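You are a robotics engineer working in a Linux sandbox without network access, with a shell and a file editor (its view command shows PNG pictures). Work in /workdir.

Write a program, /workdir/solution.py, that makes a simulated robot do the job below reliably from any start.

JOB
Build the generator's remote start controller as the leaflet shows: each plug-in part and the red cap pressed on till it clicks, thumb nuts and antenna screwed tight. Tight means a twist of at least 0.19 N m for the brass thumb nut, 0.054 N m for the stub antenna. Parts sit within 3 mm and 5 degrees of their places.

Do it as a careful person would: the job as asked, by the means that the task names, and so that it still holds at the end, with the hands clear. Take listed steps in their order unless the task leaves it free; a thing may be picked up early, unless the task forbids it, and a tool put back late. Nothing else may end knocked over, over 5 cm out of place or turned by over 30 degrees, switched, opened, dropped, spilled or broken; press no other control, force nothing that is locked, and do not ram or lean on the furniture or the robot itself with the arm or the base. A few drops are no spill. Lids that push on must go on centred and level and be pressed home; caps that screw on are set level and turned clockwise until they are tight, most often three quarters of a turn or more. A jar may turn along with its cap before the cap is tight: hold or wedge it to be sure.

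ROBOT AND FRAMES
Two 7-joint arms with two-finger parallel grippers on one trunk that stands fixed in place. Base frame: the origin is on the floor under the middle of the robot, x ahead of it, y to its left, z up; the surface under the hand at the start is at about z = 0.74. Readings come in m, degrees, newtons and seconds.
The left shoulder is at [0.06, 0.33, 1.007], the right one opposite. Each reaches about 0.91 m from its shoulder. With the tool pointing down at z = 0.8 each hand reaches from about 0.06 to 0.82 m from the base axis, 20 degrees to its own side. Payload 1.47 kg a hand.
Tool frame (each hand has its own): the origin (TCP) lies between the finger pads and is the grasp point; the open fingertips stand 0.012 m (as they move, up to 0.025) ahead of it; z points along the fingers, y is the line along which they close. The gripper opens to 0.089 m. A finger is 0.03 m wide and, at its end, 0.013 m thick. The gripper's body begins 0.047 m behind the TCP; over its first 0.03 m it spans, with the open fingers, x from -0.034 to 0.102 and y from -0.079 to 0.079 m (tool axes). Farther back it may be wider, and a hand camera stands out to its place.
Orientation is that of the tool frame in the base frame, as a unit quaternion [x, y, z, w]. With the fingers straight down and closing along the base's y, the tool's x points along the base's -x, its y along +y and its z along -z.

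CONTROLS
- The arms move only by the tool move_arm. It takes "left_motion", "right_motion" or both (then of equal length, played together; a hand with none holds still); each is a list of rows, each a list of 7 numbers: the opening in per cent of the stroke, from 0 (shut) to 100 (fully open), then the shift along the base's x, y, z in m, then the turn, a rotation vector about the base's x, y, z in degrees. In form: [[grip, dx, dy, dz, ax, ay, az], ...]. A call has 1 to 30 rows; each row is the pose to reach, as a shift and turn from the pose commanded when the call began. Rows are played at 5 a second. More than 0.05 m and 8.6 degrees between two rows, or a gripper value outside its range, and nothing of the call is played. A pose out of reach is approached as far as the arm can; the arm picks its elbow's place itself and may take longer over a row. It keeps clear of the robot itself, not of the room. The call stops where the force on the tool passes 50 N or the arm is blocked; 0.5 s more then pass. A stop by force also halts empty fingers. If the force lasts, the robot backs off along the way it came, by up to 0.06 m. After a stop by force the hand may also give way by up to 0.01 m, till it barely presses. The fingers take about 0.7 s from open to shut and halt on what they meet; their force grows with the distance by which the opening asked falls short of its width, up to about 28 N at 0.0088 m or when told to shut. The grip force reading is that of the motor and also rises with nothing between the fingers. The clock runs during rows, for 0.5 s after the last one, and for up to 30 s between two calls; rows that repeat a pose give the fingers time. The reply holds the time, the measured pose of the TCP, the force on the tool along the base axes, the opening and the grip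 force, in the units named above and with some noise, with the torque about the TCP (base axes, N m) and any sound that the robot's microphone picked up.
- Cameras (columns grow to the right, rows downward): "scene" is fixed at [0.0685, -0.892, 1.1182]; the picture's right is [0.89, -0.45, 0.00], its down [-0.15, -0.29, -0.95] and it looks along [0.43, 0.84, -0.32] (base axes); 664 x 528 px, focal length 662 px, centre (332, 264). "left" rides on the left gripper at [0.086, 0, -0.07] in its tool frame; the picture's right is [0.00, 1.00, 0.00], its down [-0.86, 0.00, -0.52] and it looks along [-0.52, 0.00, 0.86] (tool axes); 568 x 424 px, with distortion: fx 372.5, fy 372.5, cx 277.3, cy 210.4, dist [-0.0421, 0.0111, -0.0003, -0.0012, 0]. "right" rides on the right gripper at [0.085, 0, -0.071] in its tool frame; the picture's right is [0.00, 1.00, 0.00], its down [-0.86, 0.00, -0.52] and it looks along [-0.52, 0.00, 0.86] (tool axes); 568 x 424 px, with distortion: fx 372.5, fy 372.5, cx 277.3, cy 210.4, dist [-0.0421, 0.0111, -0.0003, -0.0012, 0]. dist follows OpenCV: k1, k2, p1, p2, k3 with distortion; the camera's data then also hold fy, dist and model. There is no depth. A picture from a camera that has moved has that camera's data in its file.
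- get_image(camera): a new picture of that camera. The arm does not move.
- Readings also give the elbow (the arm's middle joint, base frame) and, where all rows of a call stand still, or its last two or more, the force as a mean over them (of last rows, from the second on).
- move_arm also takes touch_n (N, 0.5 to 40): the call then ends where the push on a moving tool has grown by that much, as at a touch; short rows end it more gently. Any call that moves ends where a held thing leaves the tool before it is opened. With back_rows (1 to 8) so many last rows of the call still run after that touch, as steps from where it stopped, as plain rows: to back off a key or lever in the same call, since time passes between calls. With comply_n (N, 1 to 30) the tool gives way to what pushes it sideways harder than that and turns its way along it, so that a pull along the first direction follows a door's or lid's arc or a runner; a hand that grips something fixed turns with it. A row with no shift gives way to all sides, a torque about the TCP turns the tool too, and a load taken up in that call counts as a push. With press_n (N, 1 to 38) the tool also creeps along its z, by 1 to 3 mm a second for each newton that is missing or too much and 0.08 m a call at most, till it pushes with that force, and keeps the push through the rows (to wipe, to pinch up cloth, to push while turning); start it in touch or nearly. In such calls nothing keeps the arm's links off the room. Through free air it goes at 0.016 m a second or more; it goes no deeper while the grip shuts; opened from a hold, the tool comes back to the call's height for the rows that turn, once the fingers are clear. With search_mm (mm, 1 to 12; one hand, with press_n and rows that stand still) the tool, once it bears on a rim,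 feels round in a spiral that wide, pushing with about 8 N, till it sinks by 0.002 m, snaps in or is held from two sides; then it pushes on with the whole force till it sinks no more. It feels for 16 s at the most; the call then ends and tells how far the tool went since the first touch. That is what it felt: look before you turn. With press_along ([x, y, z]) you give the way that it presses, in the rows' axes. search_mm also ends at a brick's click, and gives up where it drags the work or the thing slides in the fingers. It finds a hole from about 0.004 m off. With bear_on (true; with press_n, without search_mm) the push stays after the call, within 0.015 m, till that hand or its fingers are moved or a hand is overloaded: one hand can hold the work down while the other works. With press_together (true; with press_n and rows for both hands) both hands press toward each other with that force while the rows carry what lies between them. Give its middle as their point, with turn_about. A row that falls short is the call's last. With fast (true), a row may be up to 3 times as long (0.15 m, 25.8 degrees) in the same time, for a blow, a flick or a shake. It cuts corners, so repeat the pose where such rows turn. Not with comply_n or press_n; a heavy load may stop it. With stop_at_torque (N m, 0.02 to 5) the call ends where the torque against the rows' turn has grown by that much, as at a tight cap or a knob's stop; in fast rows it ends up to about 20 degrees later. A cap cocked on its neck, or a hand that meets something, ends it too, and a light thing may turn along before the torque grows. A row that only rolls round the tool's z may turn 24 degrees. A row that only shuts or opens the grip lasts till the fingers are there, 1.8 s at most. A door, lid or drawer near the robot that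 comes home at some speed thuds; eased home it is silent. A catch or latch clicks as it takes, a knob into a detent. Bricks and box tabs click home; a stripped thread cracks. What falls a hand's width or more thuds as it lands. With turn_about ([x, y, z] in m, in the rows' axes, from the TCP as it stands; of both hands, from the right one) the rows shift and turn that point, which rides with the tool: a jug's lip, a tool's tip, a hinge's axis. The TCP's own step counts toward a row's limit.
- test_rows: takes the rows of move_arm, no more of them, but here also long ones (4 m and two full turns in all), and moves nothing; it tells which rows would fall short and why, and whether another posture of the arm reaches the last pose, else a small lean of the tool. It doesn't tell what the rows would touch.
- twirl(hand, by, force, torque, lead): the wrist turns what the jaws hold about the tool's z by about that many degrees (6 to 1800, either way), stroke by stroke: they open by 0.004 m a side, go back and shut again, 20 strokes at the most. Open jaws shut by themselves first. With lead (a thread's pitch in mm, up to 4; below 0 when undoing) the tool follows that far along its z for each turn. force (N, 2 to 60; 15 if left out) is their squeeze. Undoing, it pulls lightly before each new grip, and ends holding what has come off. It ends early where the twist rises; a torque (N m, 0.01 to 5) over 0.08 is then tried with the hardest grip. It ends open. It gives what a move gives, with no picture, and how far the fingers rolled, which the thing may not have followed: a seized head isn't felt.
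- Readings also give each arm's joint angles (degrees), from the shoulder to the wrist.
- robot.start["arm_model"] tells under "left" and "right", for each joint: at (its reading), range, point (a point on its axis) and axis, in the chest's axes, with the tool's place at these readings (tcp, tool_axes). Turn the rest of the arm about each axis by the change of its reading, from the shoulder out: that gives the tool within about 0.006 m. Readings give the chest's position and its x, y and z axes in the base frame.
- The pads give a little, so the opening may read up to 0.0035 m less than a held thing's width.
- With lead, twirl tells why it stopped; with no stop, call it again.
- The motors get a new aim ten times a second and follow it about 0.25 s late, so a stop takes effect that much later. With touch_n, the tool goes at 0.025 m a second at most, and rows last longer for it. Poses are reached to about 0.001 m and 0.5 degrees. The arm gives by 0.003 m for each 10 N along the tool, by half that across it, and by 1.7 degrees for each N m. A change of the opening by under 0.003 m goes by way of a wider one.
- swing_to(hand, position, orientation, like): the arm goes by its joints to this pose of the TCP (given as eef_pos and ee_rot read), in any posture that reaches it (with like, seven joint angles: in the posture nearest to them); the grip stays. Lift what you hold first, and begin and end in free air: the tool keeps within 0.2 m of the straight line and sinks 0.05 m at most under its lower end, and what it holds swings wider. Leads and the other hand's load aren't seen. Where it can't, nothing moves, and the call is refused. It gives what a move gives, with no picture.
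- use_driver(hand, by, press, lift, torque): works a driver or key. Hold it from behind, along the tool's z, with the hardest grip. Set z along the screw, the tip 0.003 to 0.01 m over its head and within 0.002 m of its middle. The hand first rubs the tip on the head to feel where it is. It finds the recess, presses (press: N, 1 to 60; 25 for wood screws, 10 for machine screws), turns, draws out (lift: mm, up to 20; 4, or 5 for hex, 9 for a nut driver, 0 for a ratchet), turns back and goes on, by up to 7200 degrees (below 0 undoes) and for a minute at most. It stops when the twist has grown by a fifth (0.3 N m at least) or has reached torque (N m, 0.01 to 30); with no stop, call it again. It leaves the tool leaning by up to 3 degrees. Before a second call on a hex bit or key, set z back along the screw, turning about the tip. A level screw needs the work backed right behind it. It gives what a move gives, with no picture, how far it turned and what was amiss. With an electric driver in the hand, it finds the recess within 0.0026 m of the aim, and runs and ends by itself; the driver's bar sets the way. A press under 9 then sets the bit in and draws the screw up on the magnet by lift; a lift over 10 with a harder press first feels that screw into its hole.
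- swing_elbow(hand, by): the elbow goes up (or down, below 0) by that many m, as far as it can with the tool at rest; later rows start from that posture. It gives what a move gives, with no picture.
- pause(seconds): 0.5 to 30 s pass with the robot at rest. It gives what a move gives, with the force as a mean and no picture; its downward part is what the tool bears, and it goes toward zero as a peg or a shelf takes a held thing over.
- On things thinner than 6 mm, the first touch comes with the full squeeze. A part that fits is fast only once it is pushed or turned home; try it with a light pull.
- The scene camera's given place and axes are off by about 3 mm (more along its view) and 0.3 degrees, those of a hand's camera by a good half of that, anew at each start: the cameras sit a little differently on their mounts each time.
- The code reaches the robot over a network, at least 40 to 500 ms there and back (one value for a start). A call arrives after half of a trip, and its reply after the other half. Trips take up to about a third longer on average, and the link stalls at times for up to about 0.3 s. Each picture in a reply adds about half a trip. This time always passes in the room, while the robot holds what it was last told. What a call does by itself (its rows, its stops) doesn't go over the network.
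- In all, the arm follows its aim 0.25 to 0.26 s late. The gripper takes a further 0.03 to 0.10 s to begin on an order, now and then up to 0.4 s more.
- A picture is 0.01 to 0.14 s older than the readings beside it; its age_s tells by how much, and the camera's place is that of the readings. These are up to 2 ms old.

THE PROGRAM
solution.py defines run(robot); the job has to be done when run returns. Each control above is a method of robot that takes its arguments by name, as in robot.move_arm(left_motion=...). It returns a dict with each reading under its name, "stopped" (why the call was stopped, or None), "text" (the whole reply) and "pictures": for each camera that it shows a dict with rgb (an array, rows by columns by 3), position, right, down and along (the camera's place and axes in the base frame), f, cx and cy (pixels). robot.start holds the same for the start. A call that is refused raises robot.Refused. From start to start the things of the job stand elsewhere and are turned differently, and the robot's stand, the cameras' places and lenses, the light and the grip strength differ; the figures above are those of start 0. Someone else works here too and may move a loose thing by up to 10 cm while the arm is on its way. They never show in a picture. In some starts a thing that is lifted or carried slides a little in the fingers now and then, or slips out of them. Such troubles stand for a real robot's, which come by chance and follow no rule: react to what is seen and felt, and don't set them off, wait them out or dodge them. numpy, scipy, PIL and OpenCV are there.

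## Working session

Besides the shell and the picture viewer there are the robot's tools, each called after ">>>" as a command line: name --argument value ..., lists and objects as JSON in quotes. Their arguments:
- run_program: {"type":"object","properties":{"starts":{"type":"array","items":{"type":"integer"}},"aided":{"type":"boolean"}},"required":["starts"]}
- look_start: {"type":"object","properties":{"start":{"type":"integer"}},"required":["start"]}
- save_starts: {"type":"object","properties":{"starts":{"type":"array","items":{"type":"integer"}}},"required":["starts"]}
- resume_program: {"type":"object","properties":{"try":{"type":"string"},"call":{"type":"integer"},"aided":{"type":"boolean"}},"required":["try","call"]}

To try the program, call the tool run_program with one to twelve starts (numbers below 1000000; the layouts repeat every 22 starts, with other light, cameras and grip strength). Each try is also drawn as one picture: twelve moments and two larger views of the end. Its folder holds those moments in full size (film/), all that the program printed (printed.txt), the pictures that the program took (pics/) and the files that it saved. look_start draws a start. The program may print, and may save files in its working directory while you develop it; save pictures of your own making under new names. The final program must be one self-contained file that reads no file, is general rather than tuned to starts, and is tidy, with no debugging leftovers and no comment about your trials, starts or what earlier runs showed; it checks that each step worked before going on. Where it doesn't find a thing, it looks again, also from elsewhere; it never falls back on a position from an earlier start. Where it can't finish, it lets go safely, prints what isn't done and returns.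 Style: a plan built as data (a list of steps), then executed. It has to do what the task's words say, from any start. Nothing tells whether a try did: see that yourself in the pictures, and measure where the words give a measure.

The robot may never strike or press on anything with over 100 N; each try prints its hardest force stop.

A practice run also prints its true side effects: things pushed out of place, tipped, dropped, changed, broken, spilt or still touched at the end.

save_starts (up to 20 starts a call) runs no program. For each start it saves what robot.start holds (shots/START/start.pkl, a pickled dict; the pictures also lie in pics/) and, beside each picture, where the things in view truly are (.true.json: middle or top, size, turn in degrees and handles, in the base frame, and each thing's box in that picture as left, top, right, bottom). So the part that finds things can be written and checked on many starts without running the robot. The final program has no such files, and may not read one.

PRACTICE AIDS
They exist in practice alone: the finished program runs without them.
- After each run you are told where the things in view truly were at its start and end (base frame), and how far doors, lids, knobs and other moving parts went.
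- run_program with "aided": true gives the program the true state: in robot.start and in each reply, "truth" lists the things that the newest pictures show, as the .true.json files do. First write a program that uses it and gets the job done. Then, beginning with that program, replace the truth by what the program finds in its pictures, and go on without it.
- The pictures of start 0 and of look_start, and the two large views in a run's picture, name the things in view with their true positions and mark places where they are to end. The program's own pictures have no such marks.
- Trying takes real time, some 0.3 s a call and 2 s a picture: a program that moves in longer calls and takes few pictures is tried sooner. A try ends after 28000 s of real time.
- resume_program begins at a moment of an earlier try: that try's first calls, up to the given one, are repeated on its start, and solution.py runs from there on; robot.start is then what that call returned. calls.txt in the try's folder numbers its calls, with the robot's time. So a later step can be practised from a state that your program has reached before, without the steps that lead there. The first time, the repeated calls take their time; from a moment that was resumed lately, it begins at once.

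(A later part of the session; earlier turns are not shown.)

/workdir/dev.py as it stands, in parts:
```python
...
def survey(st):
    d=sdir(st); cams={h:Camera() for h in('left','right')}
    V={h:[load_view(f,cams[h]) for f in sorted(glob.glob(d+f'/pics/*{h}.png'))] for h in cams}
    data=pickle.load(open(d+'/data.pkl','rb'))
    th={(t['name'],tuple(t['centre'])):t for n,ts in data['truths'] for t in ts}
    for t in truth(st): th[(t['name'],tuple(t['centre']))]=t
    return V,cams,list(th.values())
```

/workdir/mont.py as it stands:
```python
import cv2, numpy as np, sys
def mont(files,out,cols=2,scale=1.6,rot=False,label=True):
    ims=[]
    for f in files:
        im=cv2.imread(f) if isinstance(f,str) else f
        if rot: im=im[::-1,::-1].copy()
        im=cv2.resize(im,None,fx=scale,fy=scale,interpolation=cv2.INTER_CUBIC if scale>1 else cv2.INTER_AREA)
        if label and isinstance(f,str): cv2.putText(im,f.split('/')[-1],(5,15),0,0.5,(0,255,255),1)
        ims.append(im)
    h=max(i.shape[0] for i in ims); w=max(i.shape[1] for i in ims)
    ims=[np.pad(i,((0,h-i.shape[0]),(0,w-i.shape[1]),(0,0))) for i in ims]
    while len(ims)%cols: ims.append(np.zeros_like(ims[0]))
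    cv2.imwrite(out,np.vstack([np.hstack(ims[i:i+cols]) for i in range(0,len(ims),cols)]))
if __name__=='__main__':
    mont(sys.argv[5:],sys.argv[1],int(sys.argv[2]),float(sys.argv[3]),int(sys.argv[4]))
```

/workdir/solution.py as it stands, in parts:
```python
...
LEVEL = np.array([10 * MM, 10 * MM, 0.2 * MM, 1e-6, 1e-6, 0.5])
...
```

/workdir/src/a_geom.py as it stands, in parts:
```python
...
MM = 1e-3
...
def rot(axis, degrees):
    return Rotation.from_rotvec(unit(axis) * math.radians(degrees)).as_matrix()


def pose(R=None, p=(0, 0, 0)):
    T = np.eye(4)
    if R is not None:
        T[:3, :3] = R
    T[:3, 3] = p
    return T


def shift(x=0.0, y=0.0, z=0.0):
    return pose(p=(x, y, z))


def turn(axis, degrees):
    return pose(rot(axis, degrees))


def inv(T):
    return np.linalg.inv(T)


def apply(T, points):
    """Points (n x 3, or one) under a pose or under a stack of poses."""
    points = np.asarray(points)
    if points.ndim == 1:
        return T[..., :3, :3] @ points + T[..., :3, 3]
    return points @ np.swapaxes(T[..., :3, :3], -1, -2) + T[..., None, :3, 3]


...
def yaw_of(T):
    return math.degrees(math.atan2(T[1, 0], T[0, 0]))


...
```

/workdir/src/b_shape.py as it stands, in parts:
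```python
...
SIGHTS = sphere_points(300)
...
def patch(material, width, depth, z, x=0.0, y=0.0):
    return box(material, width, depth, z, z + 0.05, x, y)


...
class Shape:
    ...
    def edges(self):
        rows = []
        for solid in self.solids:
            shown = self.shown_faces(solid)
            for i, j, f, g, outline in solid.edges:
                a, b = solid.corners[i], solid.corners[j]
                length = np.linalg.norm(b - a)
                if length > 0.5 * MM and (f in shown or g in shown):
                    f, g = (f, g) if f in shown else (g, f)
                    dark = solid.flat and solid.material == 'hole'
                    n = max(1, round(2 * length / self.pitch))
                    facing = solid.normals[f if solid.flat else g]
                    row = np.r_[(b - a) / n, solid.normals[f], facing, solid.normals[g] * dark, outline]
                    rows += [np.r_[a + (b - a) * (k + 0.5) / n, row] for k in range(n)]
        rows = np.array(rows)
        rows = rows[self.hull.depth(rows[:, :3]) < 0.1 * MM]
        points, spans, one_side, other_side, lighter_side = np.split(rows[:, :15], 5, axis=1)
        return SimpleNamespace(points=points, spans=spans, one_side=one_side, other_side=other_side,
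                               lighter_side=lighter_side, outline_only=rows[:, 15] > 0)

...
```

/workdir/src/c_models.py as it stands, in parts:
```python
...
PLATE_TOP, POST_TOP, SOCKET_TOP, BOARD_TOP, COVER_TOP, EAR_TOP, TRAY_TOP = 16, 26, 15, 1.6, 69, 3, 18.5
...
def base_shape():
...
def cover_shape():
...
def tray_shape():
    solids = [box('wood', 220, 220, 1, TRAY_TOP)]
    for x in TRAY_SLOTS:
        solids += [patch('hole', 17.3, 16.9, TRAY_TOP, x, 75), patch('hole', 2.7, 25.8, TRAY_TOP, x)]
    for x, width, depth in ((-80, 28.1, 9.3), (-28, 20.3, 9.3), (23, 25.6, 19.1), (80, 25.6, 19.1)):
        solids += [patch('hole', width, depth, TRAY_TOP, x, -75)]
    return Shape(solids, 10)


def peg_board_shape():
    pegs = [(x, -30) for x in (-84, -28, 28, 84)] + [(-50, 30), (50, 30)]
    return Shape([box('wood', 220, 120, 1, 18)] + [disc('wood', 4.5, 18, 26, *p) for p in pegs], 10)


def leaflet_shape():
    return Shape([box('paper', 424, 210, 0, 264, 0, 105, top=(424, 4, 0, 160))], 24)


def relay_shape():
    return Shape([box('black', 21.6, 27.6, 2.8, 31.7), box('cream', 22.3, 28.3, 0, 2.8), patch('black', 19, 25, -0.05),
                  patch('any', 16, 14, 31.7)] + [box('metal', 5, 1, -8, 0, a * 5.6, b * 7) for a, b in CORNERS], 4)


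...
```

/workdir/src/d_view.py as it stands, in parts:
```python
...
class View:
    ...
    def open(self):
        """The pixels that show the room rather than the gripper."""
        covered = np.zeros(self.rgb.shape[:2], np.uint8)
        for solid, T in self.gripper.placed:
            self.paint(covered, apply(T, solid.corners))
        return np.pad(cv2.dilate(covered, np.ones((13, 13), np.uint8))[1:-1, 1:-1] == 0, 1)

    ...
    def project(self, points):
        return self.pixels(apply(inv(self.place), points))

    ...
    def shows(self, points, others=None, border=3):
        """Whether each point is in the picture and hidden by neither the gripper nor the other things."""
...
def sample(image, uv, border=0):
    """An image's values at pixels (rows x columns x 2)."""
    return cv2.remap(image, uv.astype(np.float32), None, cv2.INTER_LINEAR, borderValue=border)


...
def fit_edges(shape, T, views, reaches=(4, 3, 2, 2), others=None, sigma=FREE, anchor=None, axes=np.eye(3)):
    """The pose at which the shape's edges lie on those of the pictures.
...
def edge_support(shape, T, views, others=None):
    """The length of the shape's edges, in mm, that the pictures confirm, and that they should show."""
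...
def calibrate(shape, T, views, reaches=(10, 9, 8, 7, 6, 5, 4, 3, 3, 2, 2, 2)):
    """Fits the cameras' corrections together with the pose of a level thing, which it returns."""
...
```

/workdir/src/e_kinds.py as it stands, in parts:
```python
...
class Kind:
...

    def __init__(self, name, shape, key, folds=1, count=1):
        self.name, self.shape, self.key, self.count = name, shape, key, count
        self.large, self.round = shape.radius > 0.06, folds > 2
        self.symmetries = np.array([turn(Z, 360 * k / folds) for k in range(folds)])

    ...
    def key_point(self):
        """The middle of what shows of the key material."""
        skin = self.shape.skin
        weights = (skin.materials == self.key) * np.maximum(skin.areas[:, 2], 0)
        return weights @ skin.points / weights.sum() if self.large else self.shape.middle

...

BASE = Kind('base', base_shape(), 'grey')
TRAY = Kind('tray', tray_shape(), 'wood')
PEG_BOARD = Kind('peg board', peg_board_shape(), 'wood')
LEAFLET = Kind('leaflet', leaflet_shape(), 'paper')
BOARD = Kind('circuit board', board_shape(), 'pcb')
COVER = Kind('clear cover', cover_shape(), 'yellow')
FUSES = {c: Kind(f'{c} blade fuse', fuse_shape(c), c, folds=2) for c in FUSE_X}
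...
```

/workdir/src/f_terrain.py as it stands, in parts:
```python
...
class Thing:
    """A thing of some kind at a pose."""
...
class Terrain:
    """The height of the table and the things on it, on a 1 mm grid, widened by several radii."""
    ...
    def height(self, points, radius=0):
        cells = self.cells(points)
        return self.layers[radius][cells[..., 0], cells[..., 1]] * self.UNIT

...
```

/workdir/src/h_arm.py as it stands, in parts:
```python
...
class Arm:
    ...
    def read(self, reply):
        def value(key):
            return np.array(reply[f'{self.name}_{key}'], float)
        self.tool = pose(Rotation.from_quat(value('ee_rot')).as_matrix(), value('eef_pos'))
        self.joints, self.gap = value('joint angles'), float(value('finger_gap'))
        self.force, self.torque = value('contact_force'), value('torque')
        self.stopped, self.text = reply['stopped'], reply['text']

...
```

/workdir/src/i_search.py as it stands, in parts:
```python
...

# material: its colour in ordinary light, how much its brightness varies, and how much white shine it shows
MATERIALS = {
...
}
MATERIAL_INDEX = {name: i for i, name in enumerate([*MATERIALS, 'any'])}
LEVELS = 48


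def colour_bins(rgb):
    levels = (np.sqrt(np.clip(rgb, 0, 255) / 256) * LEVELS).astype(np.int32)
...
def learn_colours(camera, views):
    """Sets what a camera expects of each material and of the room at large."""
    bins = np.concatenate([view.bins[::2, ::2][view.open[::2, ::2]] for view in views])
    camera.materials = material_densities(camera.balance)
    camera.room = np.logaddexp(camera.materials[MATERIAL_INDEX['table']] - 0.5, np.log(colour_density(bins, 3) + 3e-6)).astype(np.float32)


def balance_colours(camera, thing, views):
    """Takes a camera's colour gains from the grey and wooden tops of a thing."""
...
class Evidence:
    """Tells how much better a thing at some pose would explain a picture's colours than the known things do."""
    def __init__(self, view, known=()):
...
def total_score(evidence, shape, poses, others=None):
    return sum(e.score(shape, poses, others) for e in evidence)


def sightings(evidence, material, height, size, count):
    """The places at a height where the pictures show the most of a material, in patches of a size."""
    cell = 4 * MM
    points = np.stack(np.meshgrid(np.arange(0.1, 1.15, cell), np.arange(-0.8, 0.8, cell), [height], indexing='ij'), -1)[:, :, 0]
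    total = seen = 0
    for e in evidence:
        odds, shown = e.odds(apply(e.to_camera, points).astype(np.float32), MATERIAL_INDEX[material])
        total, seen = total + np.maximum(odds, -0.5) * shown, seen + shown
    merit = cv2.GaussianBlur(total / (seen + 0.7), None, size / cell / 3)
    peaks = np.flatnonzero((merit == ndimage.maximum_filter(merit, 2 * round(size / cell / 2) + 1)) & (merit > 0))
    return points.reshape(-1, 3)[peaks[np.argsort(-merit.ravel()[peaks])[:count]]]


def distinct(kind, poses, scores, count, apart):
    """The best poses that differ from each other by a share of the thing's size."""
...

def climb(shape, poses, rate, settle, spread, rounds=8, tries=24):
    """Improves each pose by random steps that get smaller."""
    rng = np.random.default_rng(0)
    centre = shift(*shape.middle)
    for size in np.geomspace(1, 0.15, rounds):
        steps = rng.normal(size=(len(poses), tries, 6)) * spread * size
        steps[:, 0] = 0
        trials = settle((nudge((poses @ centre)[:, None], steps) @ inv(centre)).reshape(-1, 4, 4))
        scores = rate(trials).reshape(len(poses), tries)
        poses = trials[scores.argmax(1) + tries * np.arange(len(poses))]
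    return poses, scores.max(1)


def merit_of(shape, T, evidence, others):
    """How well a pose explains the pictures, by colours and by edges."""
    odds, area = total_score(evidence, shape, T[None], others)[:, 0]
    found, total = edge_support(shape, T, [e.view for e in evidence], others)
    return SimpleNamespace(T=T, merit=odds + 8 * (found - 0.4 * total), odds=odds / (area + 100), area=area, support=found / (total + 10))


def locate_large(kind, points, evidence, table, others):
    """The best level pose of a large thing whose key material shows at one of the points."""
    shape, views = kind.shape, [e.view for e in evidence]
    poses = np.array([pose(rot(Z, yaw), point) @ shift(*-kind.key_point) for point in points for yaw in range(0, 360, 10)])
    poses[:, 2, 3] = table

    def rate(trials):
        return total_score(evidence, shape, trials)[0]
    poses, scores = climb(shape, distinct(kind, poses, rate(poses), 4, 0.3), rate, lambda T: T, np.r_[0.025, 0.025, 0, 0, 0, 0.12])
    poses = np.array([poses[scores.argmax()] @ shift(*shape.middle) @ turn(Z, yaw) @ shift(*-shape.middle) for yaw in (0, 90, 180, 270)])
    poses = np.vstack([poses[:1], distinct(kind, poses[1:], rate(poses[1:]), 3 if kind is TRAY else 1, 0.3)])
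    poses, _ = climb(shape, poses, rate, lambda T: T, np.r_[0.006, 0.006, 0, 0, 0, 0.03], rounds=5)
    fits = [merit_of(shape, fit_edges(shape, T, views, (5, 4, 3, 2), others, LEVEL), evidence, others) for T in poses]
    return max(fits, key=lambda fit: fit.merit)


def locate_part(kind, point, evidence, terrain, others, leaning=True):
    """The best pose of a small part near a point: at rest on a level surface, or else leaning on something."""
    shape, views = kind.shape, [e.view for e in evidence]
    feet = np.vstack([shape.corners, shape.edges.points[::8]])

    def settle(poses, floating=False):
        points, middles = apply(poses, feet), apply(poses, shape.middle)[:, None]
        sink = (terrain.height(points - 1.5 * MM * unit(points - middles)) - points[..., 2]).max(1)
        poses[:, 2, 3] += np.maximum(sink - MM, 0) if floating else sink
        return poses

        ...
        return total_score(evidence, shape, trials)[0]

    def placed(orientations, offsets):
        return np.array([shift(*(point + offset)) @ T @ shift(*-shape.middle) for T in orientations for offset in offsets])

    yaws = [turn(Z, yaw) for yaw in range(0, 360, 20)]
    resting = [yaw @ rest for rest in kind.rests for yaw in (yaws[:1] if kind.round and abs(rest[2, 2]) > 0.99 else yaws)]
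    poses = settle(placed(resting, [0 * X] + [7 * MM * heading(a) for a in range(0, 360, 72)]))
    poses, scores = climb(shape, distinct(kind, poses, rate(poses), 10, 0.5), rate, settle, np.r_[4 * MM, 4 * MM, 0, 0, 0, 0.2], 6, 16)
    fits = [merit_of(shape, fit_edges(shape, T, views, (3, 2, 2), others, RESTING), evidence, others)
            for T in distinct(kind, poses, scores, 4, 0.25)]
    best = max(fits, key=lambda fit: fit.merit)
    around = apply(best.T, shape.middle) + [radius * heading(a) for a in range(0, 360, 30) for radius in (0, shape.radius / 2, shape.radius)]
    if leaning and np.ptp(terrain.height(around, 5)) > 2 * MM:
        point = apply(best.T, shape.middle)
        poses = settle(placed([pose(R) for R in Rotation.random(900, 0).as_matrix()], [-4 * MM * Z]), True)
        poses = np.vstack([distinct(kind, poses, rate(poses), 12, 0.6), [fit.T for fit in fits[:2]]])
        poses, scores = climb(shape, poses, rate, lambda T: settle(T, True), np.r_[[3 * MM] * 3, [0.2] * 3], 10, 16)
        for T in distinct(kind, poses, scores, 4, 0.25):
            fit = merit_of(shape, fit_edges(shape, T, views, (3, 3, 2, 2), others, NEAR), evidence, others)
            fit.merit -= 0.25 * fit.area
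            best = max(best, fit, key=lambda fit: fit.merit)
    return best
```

```bash
cd /workdir && python3 - <<'E'
s=open('/workdir/src/i_search.py').read()
old=s[s.index("# material: its colour"):s.index("MATERIAL_INDEX =")]
new='''# material: its lit colour, how much its brightness varies, how often it is shaded, how much white shine it shows
MATERIALS = {
    'table': ((112, 88, 69), 0.12, 0.15, 17), 'wood': ((174, 152, 123), 0.12, 0.15, 14), 'slot': ((78, 66, 51), 0.3, 0.1, 8),
    'grey': ((132, 134, 143), 0.12, 0.4, 16), 'metal': ((131, 132, 136), 0.26, 0.45, 35), 'cream': ((160, 150, 136), 0.3, 0.9, 45),
    'black': ((20, 18, 17), 0.4, 1.0, 30), 'hole': ((45, 42, 40), 0.3, 0.5, 21), 'paper': ((165, 160, 150), 0.15, 0.4, 14),
    'pcb': ((38, 89, 58), 0.12, 0.9, 34), 'brass': ((112, 81, 21), 0.3, 0.25, 20), 'yellow': ((180, 148, 18), 0.16, 0.4, 45),
    'green': ((50, 138, 72), 0.13, 0.7, 35), 'red': ((190, 40, 34), 0.12, 0.85, 40), 'blue': ((45, 85, 167), 0.13, 0.7, 35),
    'orange': ((167, 73, 16), 0.17, 0.85, 33),
}
'''
s=s.replace(old,new)
s=s.replace("def sightings(evidence, material, height, size, count):","def sightings(evidence, material, height, size, count, nearest=0.1):")
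s=s.replace("np.arange(0.1, 1.15, cell)","np.arange(nearest, 1.15, cell)")
old=s[s.index("def locate_large"):s.index("def locate_part")]
new='''def locate_large(kind, points, evidence, table, others=None):
    """The best level pose of a large thing whose key material shows at one of the points."""
    shape, views = kind.shape, [e.view for e in evidence]
    yaws = range(0, 360, 10) if kind.loose else range(-140, -39, 10)
    poses = np.array([pose(rot(Z, yaw), point) @ shift(*-kind.key_point) for point in points for yaw in yaws])
    poses[:, 2, 3] = table

    def rate(trials):
        return total_score(evidence, shape, trials)[0]
    poses, scores = climb(shape, distinct(kind, poses, rate(poses), 5, 0.3), rate, np.r_[0.025, 0.025, 0, 0, 0, 0.12])
    poses, _ = climb(shape, distinct(kind, poses, scores, 2, 0.3), rate, np.r_[0.006, 0.006, 0, 0, 0, 0.03], rounds=5)
    fits = [merit_of(shape, fit_edges(shape, T, views, (5, 4, 3, 2), others, LEVEL), evidence, others) for T in poses]
    return max(fits, key=lambda fit: fit.merit)


'''
s=s.replace(old,new)
s=s.replace("def climb(shape, poses, rate, settle, spread, rounds=8, tries=24):","def climb(shape, poses, rate, spread, settle=lambda poses: poses, rounds=8, tries=16):")
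s=s.replace("rate, settle, np.r_[4 * MM, 4 * MM, 0, 0, 0, 0.2], 6, 16)","rate, np.r_[4 * MM, 4 * MM, 0, 0, 0, 0.2], settle, 6)")
s=s.replace("rate, lambda T: settle(T, True), np.r_[[3 * MM] * 3, [0.2] * 3], 10, 16)","rate, np.r_[[3 * MM] * 3, [0.2] * 3], lambda T: settle(T, True), 10)")
open('/workdir/src/i_search.py','w').write(s)
s=open('/workdir/src/e_kinds.py').read()
s=s.replace("def __init__(self, name, shape, key, folds=1, count=1):\n        self.name, self.shape, self.key, self.count = name, shape, key, count","def __init__(self, name, shape, key, folds=1, count=1, loose=True):\n        self.name, self.shape, self.key, self.count, self.loose = name, shape, key, count, loose")
for k in ("base_shape(), 'grey'","tray_shape(), 'wood'","peg_board_shape(), 'wood'","leaflet_shape(), 'paper'"): s=s.replace(k,k+", loose=False")
open('/workdir/src/e_kinds.py','w').write(s)
s=open('/workdir/src/c_models.py').read()
s=s.replace("patch('any', 16, 14, 31.7)","patch('metal', 16, 14, 31.7)")
s=s.replace("patch('hole', 17.3, 16.9, TRAY_TOP, x, 75), patch('hole', 2.7, 25.8, TRAY_TOP, x)","patch('slot', 17.3, 16.9, TRAY_TOP, x, 75), patch('slot', 2.7, 25.8, TRAY_TOP, x)").replace("patch('hole', width, depth, TRAY_TOP, x, -75)","patch('slot', width, depth, TRAY_TOP, x, -75)")
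open('/workdir/src/c_models.py','w').write(s)
s=open('/workdir/src/b_shape.py').read()
s=s.replace("solid.material == 'hole'","solid.material in ('hole', 'slot')")
open('/workdir/src/b_shape.py','w').write(s)
E
cat > t2.py <<'E'
exec(open('dev.py').read())
from multiprocessing import Pool
def one(st):
    V,cams,th=survey(st); o=[]
    t0=time.time()
    for h in V:
        cams[h].balance=np.ones(3)*np.percentile(np.vstack([v.rgb[v.open] for v in (V[h][0],V[h][5])]).mean(1),35)/93
        learn_colours(cams[h],V[h][:2])
    ev=[Evidence(v) for v in [V['right'][0],V['left'][0],V['right'][4]]]
    f=locate_large(BASE,sightings(ev,'grey',0.756,0.12,5),ev,0.74,None)
    T=f.T; r={}; o+=[st,round(f.odds,1)]
    for h in ('right','left'):
        T=calibrate(BASE.shape,T,V[h][1:5]); a,b=edge_support(BASE.shape,T,V[h][1:5])
        balance_colours(cams[h],Thing(BASE,T),V[h][1:5]); learn_colours(cams[h],V[h])
        r[h]=(T,cams[h].fix,cams[h].balance); o+=[round(a/b,2)]
    things=[Thing(BASE,T)]
    views=[v for h in V for v in (V[h][0],*V[h][5:10],V[h][-1])]
    for k,size in ((BOARD,0.1),(COVER,0.03),(TRAY,0.15),(PEG_BOARD,0.1),(LEAFLET,0.1)):
        ev=[Evidence(v,things) for v in views]
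        seeds=sightings(ev,k.key,0.7408+k.key_point[2],size,3,T[0,3]-0.14)
        ev=sorted(ev,key=lambda e:-e.view.shows((seeds[0]+k.shape.radius*0.6*SIGHTS[::6]*(1,1,0.1))).sum())[:5]
        f=locate_large(k,seeds,ev,0.7408,None); things.append(Thing(k,f.T))
        rel=inv(T)@f.T
        o+=['|',k.name[:4],(rel[:2,3]*1e3).round(),round(yaw_of(rel)),round(f.odds,1),round(f.support,2)]
    print(*o,round(time.time()-t0),flush=True)
    r['things']=[(t.name,t.T) for t in things]
    return r
with Pool(2) as p: out=p.map(one,range(22),1)
pickle.dump(out,open('cal.pkl','wb'))
E
time python3 t2.py
```

```text
1 2.1 0.7 0.63 | circ [-338.  -41.] 25 0.1 0.14 | clea [ 13. 224.] -1 2.1 0.49 | tray [325.  15.] 0 1.0 0.69 | peg  [-244.  138.] -9 -0.6 0.18 | leaf [-88. 310.] -41 1.1 0.09 11
0 1.5 0.68 0.7 | circ [-412. -132.] -89 0.5 0.33 | clea [-12. 230.] 3 2.1 0.54 | tray [325.  14.] 0 1.6 0.72 | peg  [-38. 624.] 10 0.0 0.0 | leaf [ 609. -269.] 48 0.0 0.0 11
3 2.3 0.73 0.68 | circ [-363.  -34.] 2 2.4 0.72 | clea [-17. 233.] -1 2.3 0.47 | tray [325.  16.] 0 1.4 0.83 | peg  [149. 560.] -40 0.0 0.0 | leaf [ 472. -231.] -30 0.0 0.0 8
2 1.3 0.72 0.7 | circ [-315.  -55.] -2 2.4 0.6 | clea [ -6. 226.] -2 2.1 0.55 | tray [325.  17.] 1 1.2 0.76 | peg  [-384.  135.] 1 -0.7 0.22 | leaf [ 461. -380.] -6 1.8 0.31 8
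4 1.0 0.7 0.65 | circ [128. 643.] -30 0.0 0.0 | clea [ -1. 213.] 2 2.1 0.54 | tray [330.   3.] 1 1.5 0.79 | peg  [243. 557.] 57 0.8 0.21 | leaf [ 480. -230.] -30 0.0 0.0 7
5 2.1 0.71 0.74 | circ [-385.  -54.] 16 0.1 0.19 | clea [ -1. 211.] -3 2.2 0.58 | tray [325.  16.] 0 1.0 0.86 | peg  [-327.  147.] 2 0.3 0.35 | leaf [-596. -285.] -23 1.0 0.05 8
6 2.2 0.69 0.73 | circ [-353.  -26.] 10 2.4 0.78 | clea [ -7. 233.] -1 2.0 0.58 | tray [  9. 597.] -45 1.8 0.2 | peg  [327.   2.] -5 0.5 0.22 | leaf [-28. 272.] -26 0.3 0.14 8
7 2.3 0.7 0.7 | circ [-318.  -34.] 1 2.5 0.75 | clea [  0. 220.] 0 2.3 0.55 | tray [325.  14.] 0 1.5 0.82 | peg  [772. 107.] -40 0.0 0.0 | leaf [ 67. 249.] -16 0.5 0.1 8
8 2.0 0.61 0.69 | circ [100. 496.] 131 1.6 0.23 | clea [ -6. 213.] -4 2.1 0.57 | tray [325.  14.] 0 0.7 0.75 | peg  [-68. 515.] 51 0.7 0.22 | leaf [-54. 273.] -42 0.0 0.1 9
9 2.4 0.73 0.71 | circ [-369.  -42.] 172 2.4 0.79 | clea [-25. 240.] 0 2.4 0.63 | tray [325.  15.] 0 1.1 0.88 | peg  [-323.  147.] 1 -0.5 0.31 | leaf [107. 315.] -40 1.1 0.22 9
10 2.4 0.69 0.63 | circ [-347.  -37.] -3 2.3 0.65 | clea [-24. 224.] -6 2.4 0.55 | tray [326.  16.] 0 1.7 0.83 | peg  [113. 576.] -40 0.0 0.0 | leaf [ 552. -324.] 24 1.2 0.1 9
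11 1.9 0.71 0.69 | circ [-321. -166.] -85 0.1 0.15 | clea [  3. 219.] -3 2.2 0.57 | tray [325.  15.] 0 0.9 0.81 | peg  [792. 124.] -40 0.0 0.0 | leaf [ 11. 246.] -41 0.5 0.11 9
12 2.0 0.68 0.66 | circ [-400.  -30.] -161 2.2 0.47 | clea [-20. 237.] 0 2.2 0.5 | tray [325.  18.] 0 1.2 0.76 | peg  [252. 667.] -39 0.0 0.0 | leaf [ 54. 335.] -38 1.1 0.15 8
13 1.8 0.71 0.65 | circ [-335.  -41.] 10 2.4 0.63 | clea [ -1. 236.] 3 2.2 0.54 | tray [325.  14.] 0 1.2 0.81 | peg  [-347.  148.] 5 -0.8 0.15 | leaf [-41. 281.] -36 0.9 0.14 8
14 2.2 0.7 0.73 | circ [-370.  -35.] -3 2.2 0.7 | clea [ 11. 222.] 4 1.9 0.54 | tray [325.  16.] 0 0.5 0.84 | peg  [131. 470.] -23 0.5 0.28 | leaf [ 490. -229.] -30 0.0 0.0 8
15 1.6 0.72 0.71 | circ [-340.  -25.] 11 2.3 0.76 | clea [ 35. 227.] 0 2.1 0.62 | tray [325.  15.] 0 0.8 0.85 | peg  [ 90. 477.] -15 0.4 0.18 | leaf [ 484. -203.] -51 0.0 0.16 8
16 2.2 0.73 0.71 | circ [-391.  -12.] -175 2.3 0.69 | clea [  9. 227.] -2 2.2 0.52 | tray [324.  16.] 0 0.7 0.88 | peg  [-352.  265.] -59 -1.1 0.14 | leaf [ 556. -343.] 6 1.3 0.4 8
17 1.9 0.69 0.71 | circ [-261. -125.] -77 0.3 0.29 | clea [ -1. 220.] 0 2.2 0.54 | tray [326.  17.] 0 1.0 0.76 | peg  [ 67. 448.] -38 -1.5 0.19 | leaf [ 29. 327.] 0 1.8 0.22 8
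18 1.8 0.67 0.67 | circ [-346.  -33.] -2 2.4 0.71 | clea [ -1. 228.] -3 2.5 0.53 | tray [325.  14.] 0 1.6 0.82 | peg  [750. 110.] -40 0.0 0.0 | leaf [ 480. -233.] -30 0.0 0.0 8
19 2.4 0.69 0.68 | circ [-363.  -35.] 13 2.4 0.68 | clea [  3. 228.] 1 2.3 0.47 | tray [324.  16.] 0 1.1 0.81 | peg  [-333.  144.] 17 -0.8 0.13 | leaf [ 488. -230.] -30 0.0 0.0 8
20 2.3 0.68 0.71 | circ [-379.  -51.] 25 0.2 0.19 | clea [ -4. 228.] -1 2.3 0.59 | tray [326.  16.] 0 1.0 0.82 | peg  [-325.  134.] 13 -0.1 0.18 | leaf [ 484. -230.] -30 0.0 0.0 7
21 1.2 0.72 0.72 | circ [-337.  -13.] -173 2.3 0.78 | clea [ -0. 243.] 0 2.2 0.58 | tray [326.  42.] -1 1.4 0.73 | peg  [-307.  244.] -45 -0.9 0.14 | leaf [ 75. 315.] -8 1.0 0.24 8
real	1m35.978s
user	3m4.158s
sys	0m4.084s
```

```bash
cd /workdir && python3 - <<'E'
s=open('/workdir/src/i_search.py').read()
old=s[s.index("def locate_large"):s.index("def locate_part")]
new='''def overhead(views, height):
    """The pictures laid flat on the GRID at a height and blended, and which cells they show."""
    total = weight = 0
    for view in views:
        uv = view.project(GRID + height * Z)
        shown = sample(view.open.astype(np.float32), uv)[..., None] / np.sum((GRID + height * Z - view.eye) ** 2, 2, keepdims=True) ** 2
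        total, weight = total + shown * sample(cv2.blur(view.rgb, (3, 3)), uv) / view.camera.balance, weight + shown
    return (total / np.maximum(weight, 1e-6)).astype(np.float32), weight[..., 0] > 0


def top_view(kind, yaw):
    """How a large thing looks from above on the table, in the GRID's cells, and where its origin lies in that."""
    solids = [s for s in kind.shape.solids if s.material in MATERIALS and s.corners[:, 2].max() > kind.level - 0.02]
    outlines = [apply(turn(Z, yaw), s.corners)[:, :2] / CELL for s in solids]
    low, high = np.floor(np.vstack(outlines).min(0)) - 5, np.ceil(np.vstack(outlines).max(0)) + 5
    picture = np.full((*(3 * (high - low)).astype(int), 3), MATERIALS['table'][0], np.float32)
    for solid, outline in sorted(zip(solids, outlines), key=lambda pair: pair[0].corners[:, 2].max()):
        cv2.fillConvexPoly(picture, cv2.convexHull((3 * (outline - low)[:, ::-1] + 1.5).astype(np.int32)), MATERIALS[solid.material][0])
    return cv2.resize(picture, None, fx=1 / 3, fy=1 / 3, interpolation=cv2.INTER_AREA), -low * CELL


def locate_large(kind, views, table, searched):
    """The best level pose of a large thing within the GRID's `searched` cells, and how sure it is."""
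    mosaic, shown = overhead(views, table + kind.level)
    mosaic[~(shown & searched)] = MATERIALS['table'][0]
    poses, scores = [], []
    for yaw in range(0, 360, 4) if kind.loose else range(-134, -45, 4):
        picture, origin = top_view(kind, yaw)
        match = cv2.matchTemplate(mosaic, picture - picture.mean((0, 1)), cv2.TM_CCORR)
        spread = np.maximum(cv2.matchTemplate(mosaic, picture, cv2.TM_CCOEFF_NORMED), 0)
        merit = np.minimum(match / np.sum((picture - picture.mean((0, 1))) ** 2), 0.5) * 2 * spread
        cell = np.unravel_index(merit.argmax(), merit.shape)
        poses.append(pose(rot(Z, yaw), GRID[cell] + np.r_[origin, table]))
        scores.append(merit.max())
    poses = distinct(kind, np.array(poses), np.array(scores), 3, 0.15)
    views = sorted(views, key=lambda view: -view.shows(apply(poses[0], kind.shape.edges.points[::10])).sum())[:4]
    poses = [fit_edges(kind.shape, T, views, (8, 6, 4, 3, 2), sigma=LEVEL) for T in poses]
    supports = [found / (total + 100) for found, total in (edge_support(kind.shape, T, views) for T in poses)]
    return poses[np.argmax(supports)], max(supports), max(scores)


'''
s=s.replace(old,new)
s=s.replace("LEVELS = 48\n","LEVELS = 48\nCELL = 4 * MM\nGRID = np.stack(np.meshgrid(np.arange(0.1, 1.2, CELL), np.arange(-0.8, 0.8, CELL), [0], indexing='ij'), -1)[:, :, 0]\n")
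open('/workdir/src/i_search.py','w').write(s)
s=open('/workdir/src/e_kinds.py').read()
s=s.replace("loose=True):","loose=True, level=0):").replace("        self.large, self.round","        self.level = level * MM\n        self.large, self.round")
s=s.replace("'grey', loose=False","'grey', loose=False, level=14").replace("'wood', loose=False","'wood', loose=False, level=16").replace("'pcb')","'pcb', level=9)").replace("cover_shape(), 'yellow')","cover_shape(), 'yellow', level=78)")
open('/workdir/src/e_kinds.py','w').write(s)
E
cat > t2.py <<'E'
exec(open('dev.py').read())
from multiprocessing import Pool
def one(st):
    V,cams,th=survey(st); o=[]
    t0=time.time()
    T,s,n=locate_large(BASE,[V['right'][0],V['left'][0],V['right'][4]],0.74,GRID[...,0]>0)
    r={}; o+=[st,round(s,2),round(n,2)]
    for h in ('right','left'):
        T=calibrate(BASE.shape,T,V[h][1:5]); a,b=edge_support(BASE.shape,T,V[h][1:5])
        balance_colours(cams[h],Thing(BASE,T),V[h][1:5])
        r[h]=(T,cams[h].fix,cams[h].balance); o+=[round(a/b,2)]
    things=[Thing(BASE,T)]
    views=[v for h in V for v in (V[h][0],*V[h][5:])]
    L=apply(inv(T),GRID); on=(abs(L[...,0])<0.61)&(L[...,1]>-0.13)
    for k in (BOARD,COVER,TRAY,PEG_BOARD,LEAFLET):
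        free=on&(Terrain(0.74,things).height(GRID,5)<0.742) if k is not COVER else on
        P,s,n=locate_large(k,views,0.7408,free); things.append(Thing(k,P))
        rel=inv(T)@P
        o+=['|',k.name[:4],(rel[:2,3]*1e3).round(),round(yaw_of(rel)),round(float(n),2),round(s,2)]
    print(*o,round(time.time()-t0),flush=True)
    r['things']=[(t.name,t.T) for t in things]
    if st in(0,9,16,21): cv2.imwrite(f'v/m{st}.png',np.clip(overhead(views,0.75)[0][::-1,::-1,::-1],0,255))
    return r
with Pool(2) as p: out=p.map(one,range(22),1)
pickle.dump(out,open('cal.pkl','wb'))
mont([f'v/m{s}.png' for s in(0,9,16,21)],'v/a.png',2,1.8)
E
time python3 t2.py
```

```text
0 0.53 0.73 0.68 0.7 | circ [-414.  -41.] -89 0.73 0.74 | clea [  2. 169.] -38 0.63 0.15 | tray [325.  15.] 0 0.87 0.72 | peg  [-321.  145.] 2 0.79 0.66 | leaf [ -5. 376.] -8 0.67 0.27 44
1 0.64 0.79 0.7 0.63 | circ [-312.  -37.] 7 0.73 0.63 | clea [-150.  189.] 142 0.6 0.16 | tray [325.  16.] 0 0.87 0.72 | peg  [-301.  145.] -6 0.63 0.65 | leaf [ -2. 359.] 7 0.66 0.21 46
2 0.67 0.78 0.72 0.7 | circ [-315.  -54.] -2 0.76 0.6 | clea [-170.  192.] 142 0.64 0.17 | tray [325.  17.] 1 0.9 0.8 | peg  [-375.  137.] -1 0.68 0.53 | leaf [ 36. 344.] 2 0.69 0.5 44
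3 0.57 0.71 0.73 0.68 | circ [-361.  -35.] 2 0.75 0.45 | clea [ -7. 176.] -38 0.62 0.12 | tray [325.  16.] 0 0.9 0.83 | peg  [-331.  164.] 10 0.75 0.63 | leaf [ 21. 343.] 8 0.68 0.21 44
4 0.49 0.72 0.7 0.65 | circ [-325.  -21.] 0 0.75 0.68 | clea [-161.  174.] 143 0.64 0.18 | tray [330.   3.] 1 0.88 0.8 | peg  [-370.  155.] 8 0.78 0.61 | leaf [ 23. 318.] -3 0.7 0.3 40
5 0.59 0.71 0.71 0.74 | circ [-358.  -54.] -2 0.77 0.67 | clea [  7. 145.] -46 0.61 0.17 | tray [325.  16.] 0 0.86 0.85 | peg  [-329.  151.] 0 0.8 0.64 | leaf [  1. 346.] 0 0.72 0.43 40
6 0.58 0.78 0.69 0.73 | circ [-353.  -26.] 10 0.78 0.78 | clea [  0. 186.] -30 0.63 0.15 | tray [325.  15.] 0 0.89 0.76 | peg  [-325.  149.] 0 0.74 0.73 | leaf [ -6. 339.] -4 0.63 0.28 40
7 0.57 0.72 0.7 0.7 | circ [-318.  -34.] 1 0.75 0.75 | clea [ 12. 163.] -39 0.61 0.15 | tray [325.  14.] 0 0.88 0.8 | peg  [-301.  139.] -5 0.8 0.56 | leaf [-62. 327.] -2 0.66 0.69 41
8 0.53 0.67 0.61 0.69 | circ [-360.  -39.] -6 0.77 0.76 | clea [  3. 170.] -30 0.62 0.15 | tray [325.  14.] 0 0.88 0.77 | peg  [-359.  183.] 3 0.8 0.66 | leaf [ 35. 358.] 8 0.69 0.28 42
9 0.56 0.68 0.73 0.71 | circ [-369.  -42.] 172 0.74 0.79 | clea [-19. 166.] -51 0.62 0.15 | tray [325.  15.] 0 0.87 0.87 | peg  [-325.  150.] 0 0.77 0.64 | leaf [ -1. 346.] 0 0.58 0.63 41
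10 0.54 0.71 0.69 0.63 | circ [-347.  -37.] -3 0.74 0.64 | clea [-19. 162.] -46 0.59 0.12 | tray [325.  16.] 0 0.87 0.81 | peg  [-368.  158.] -1 0.77 0.58 | leaf [ 15. 363.] 7 0.65 0.27 42
11 0.54 0.69 0.71 0.69 | circ [-305.  -55.] 7 0.74 0.72 | clea [-161.  188.] 143 0.64 0.19 | tray [325.  15.] 0 0.85 0.81 | peg  [-325.  160.] 13 0.69 0.45 | leaf [-13. 347.] 0 0.68 0.59 41
12 0.46 0.69 0.68 0.66 | circ [-401.  -30.] -160 0.7 0.46 | clea [-10. 175.] -42 0.61 0.13 | tray [325.  18.] 0 0.86 0.79 | peg  [-327.  147.] 0 0.81 0.45 | leaf [  5. 351.] 4 0.68 0.34 40
13 0.59 0.72 0.71 0.65 | circ [-335.  -41.] 10 0.75 0.62 | clea [ 13. 186.] -31 0.62 0.14 | tray [325.  14.] 0 0.87 0.82 | peg  [-345.  163.] -3 0.77 0.5 | leaf [  2. 346.] 0 0.7 0.68 39
14 0.67 0.76 0.7 0.73 | circ [-370.  -35.] -3 0.74 0.71 | clea [ 25. 159.] -38 0.59 0.14 | tray [325.  16.] 0 0.88 0.83 | peg  [-344.  181.] -7 0.8 0.61 | leaf [ -9. 339.] -3 0.67 0.3 42
15 0.45 0.75 0.72 0.71 | circ [-340.  -25.] 11 0.75 0.76 | clea [ 47. 183.] -30 0.58 0.18 | tray [325.  15.] 0 0.88 0.84 | peg  [-295.  226.] 18 0.75 0.7 | leaf [ -9. 338.] -4 0.65 0.29 42
17 0.56 0.7 0.69 0.71 | circ [-272.  -35.] -78 0.59 0.24 | clea [ 11. 163.] -38 0.61 0.14 | tray [325.  17.] 0 0.88 0.76 | peg  [-318.  156.] 1 0.82 0.59 | leaf [ 40. 333.] 3 0.61 0.64 41
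16 0.48 0.77 0.72 0.71 | circ [-391.  -12.] -175 0.72 0.7 | clea [ 21. 177.] -34 0.64 0.14 | tray [324.  16.] 0 0.86 0.87 | peg  [-357.  188.] 23 0.71 0.37 | leaf [-15. 340.] 3 0.69 0.27 42
18 0.48 0.66 0.67 0.67 | circ [-346.  -33.] -2 0.74 0.68 | clea [  6. 168.] -42 0.63 0.12 | tray [325.  14.] 0 0.91 0.81 | peg  [-366.  128.] -1 0.78 0.56 | leaf [  1. 338.] 4 0.7 0.27 42
19 0.55 0.79 0.69 0.68 | circ [-363.  -35.] 13 0.74 0.66 | clea [ 16. 168.] -38 0.62 0.09 | tray [324.  16.] 0 0.89 0.79 | peg  [-337.  147.] 9 0.76 0.56 | leaf [ 10. 343.] -2 0.69 0.55 41
20 0.59 0.7 0.68 0.71 | circ [-355.  -34.] 9 0.73 0.74 | clea [  8. 171.] -38 0.66 0.14 | tray [326.  16.] 0 0.88 0.82 | peg  [-329.  136.] 4 0.82 0.48 | leaf [  2. 342.] 12 0.71 0.23 40
21 0.48 0.67 0.72 0.72 | circ [-337.  -13.] -173 0.75 0.79 | clea [  9. 172.] -46 0.61 0.13 | tray [326.  43.] -1 0.88 0.75 | peg  [-325.  224.] -24 0.76 0.69 | leaf [ 16. 362.] 7 0.69 0.27 40[ WARN:0@45.455] global loadsave.cpp:1063 imwrite_ Unsupported depth image for selected encoder is fallbacked to CV_8U.
[ WARN:0@215.043] global loadsave.cpp:1063 imwrite_ Unsupported depth image for selected encoder is fallbacked to CV_8U.

real	7m42.211s
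user	15m14.453s
sys	0m2.898s
```

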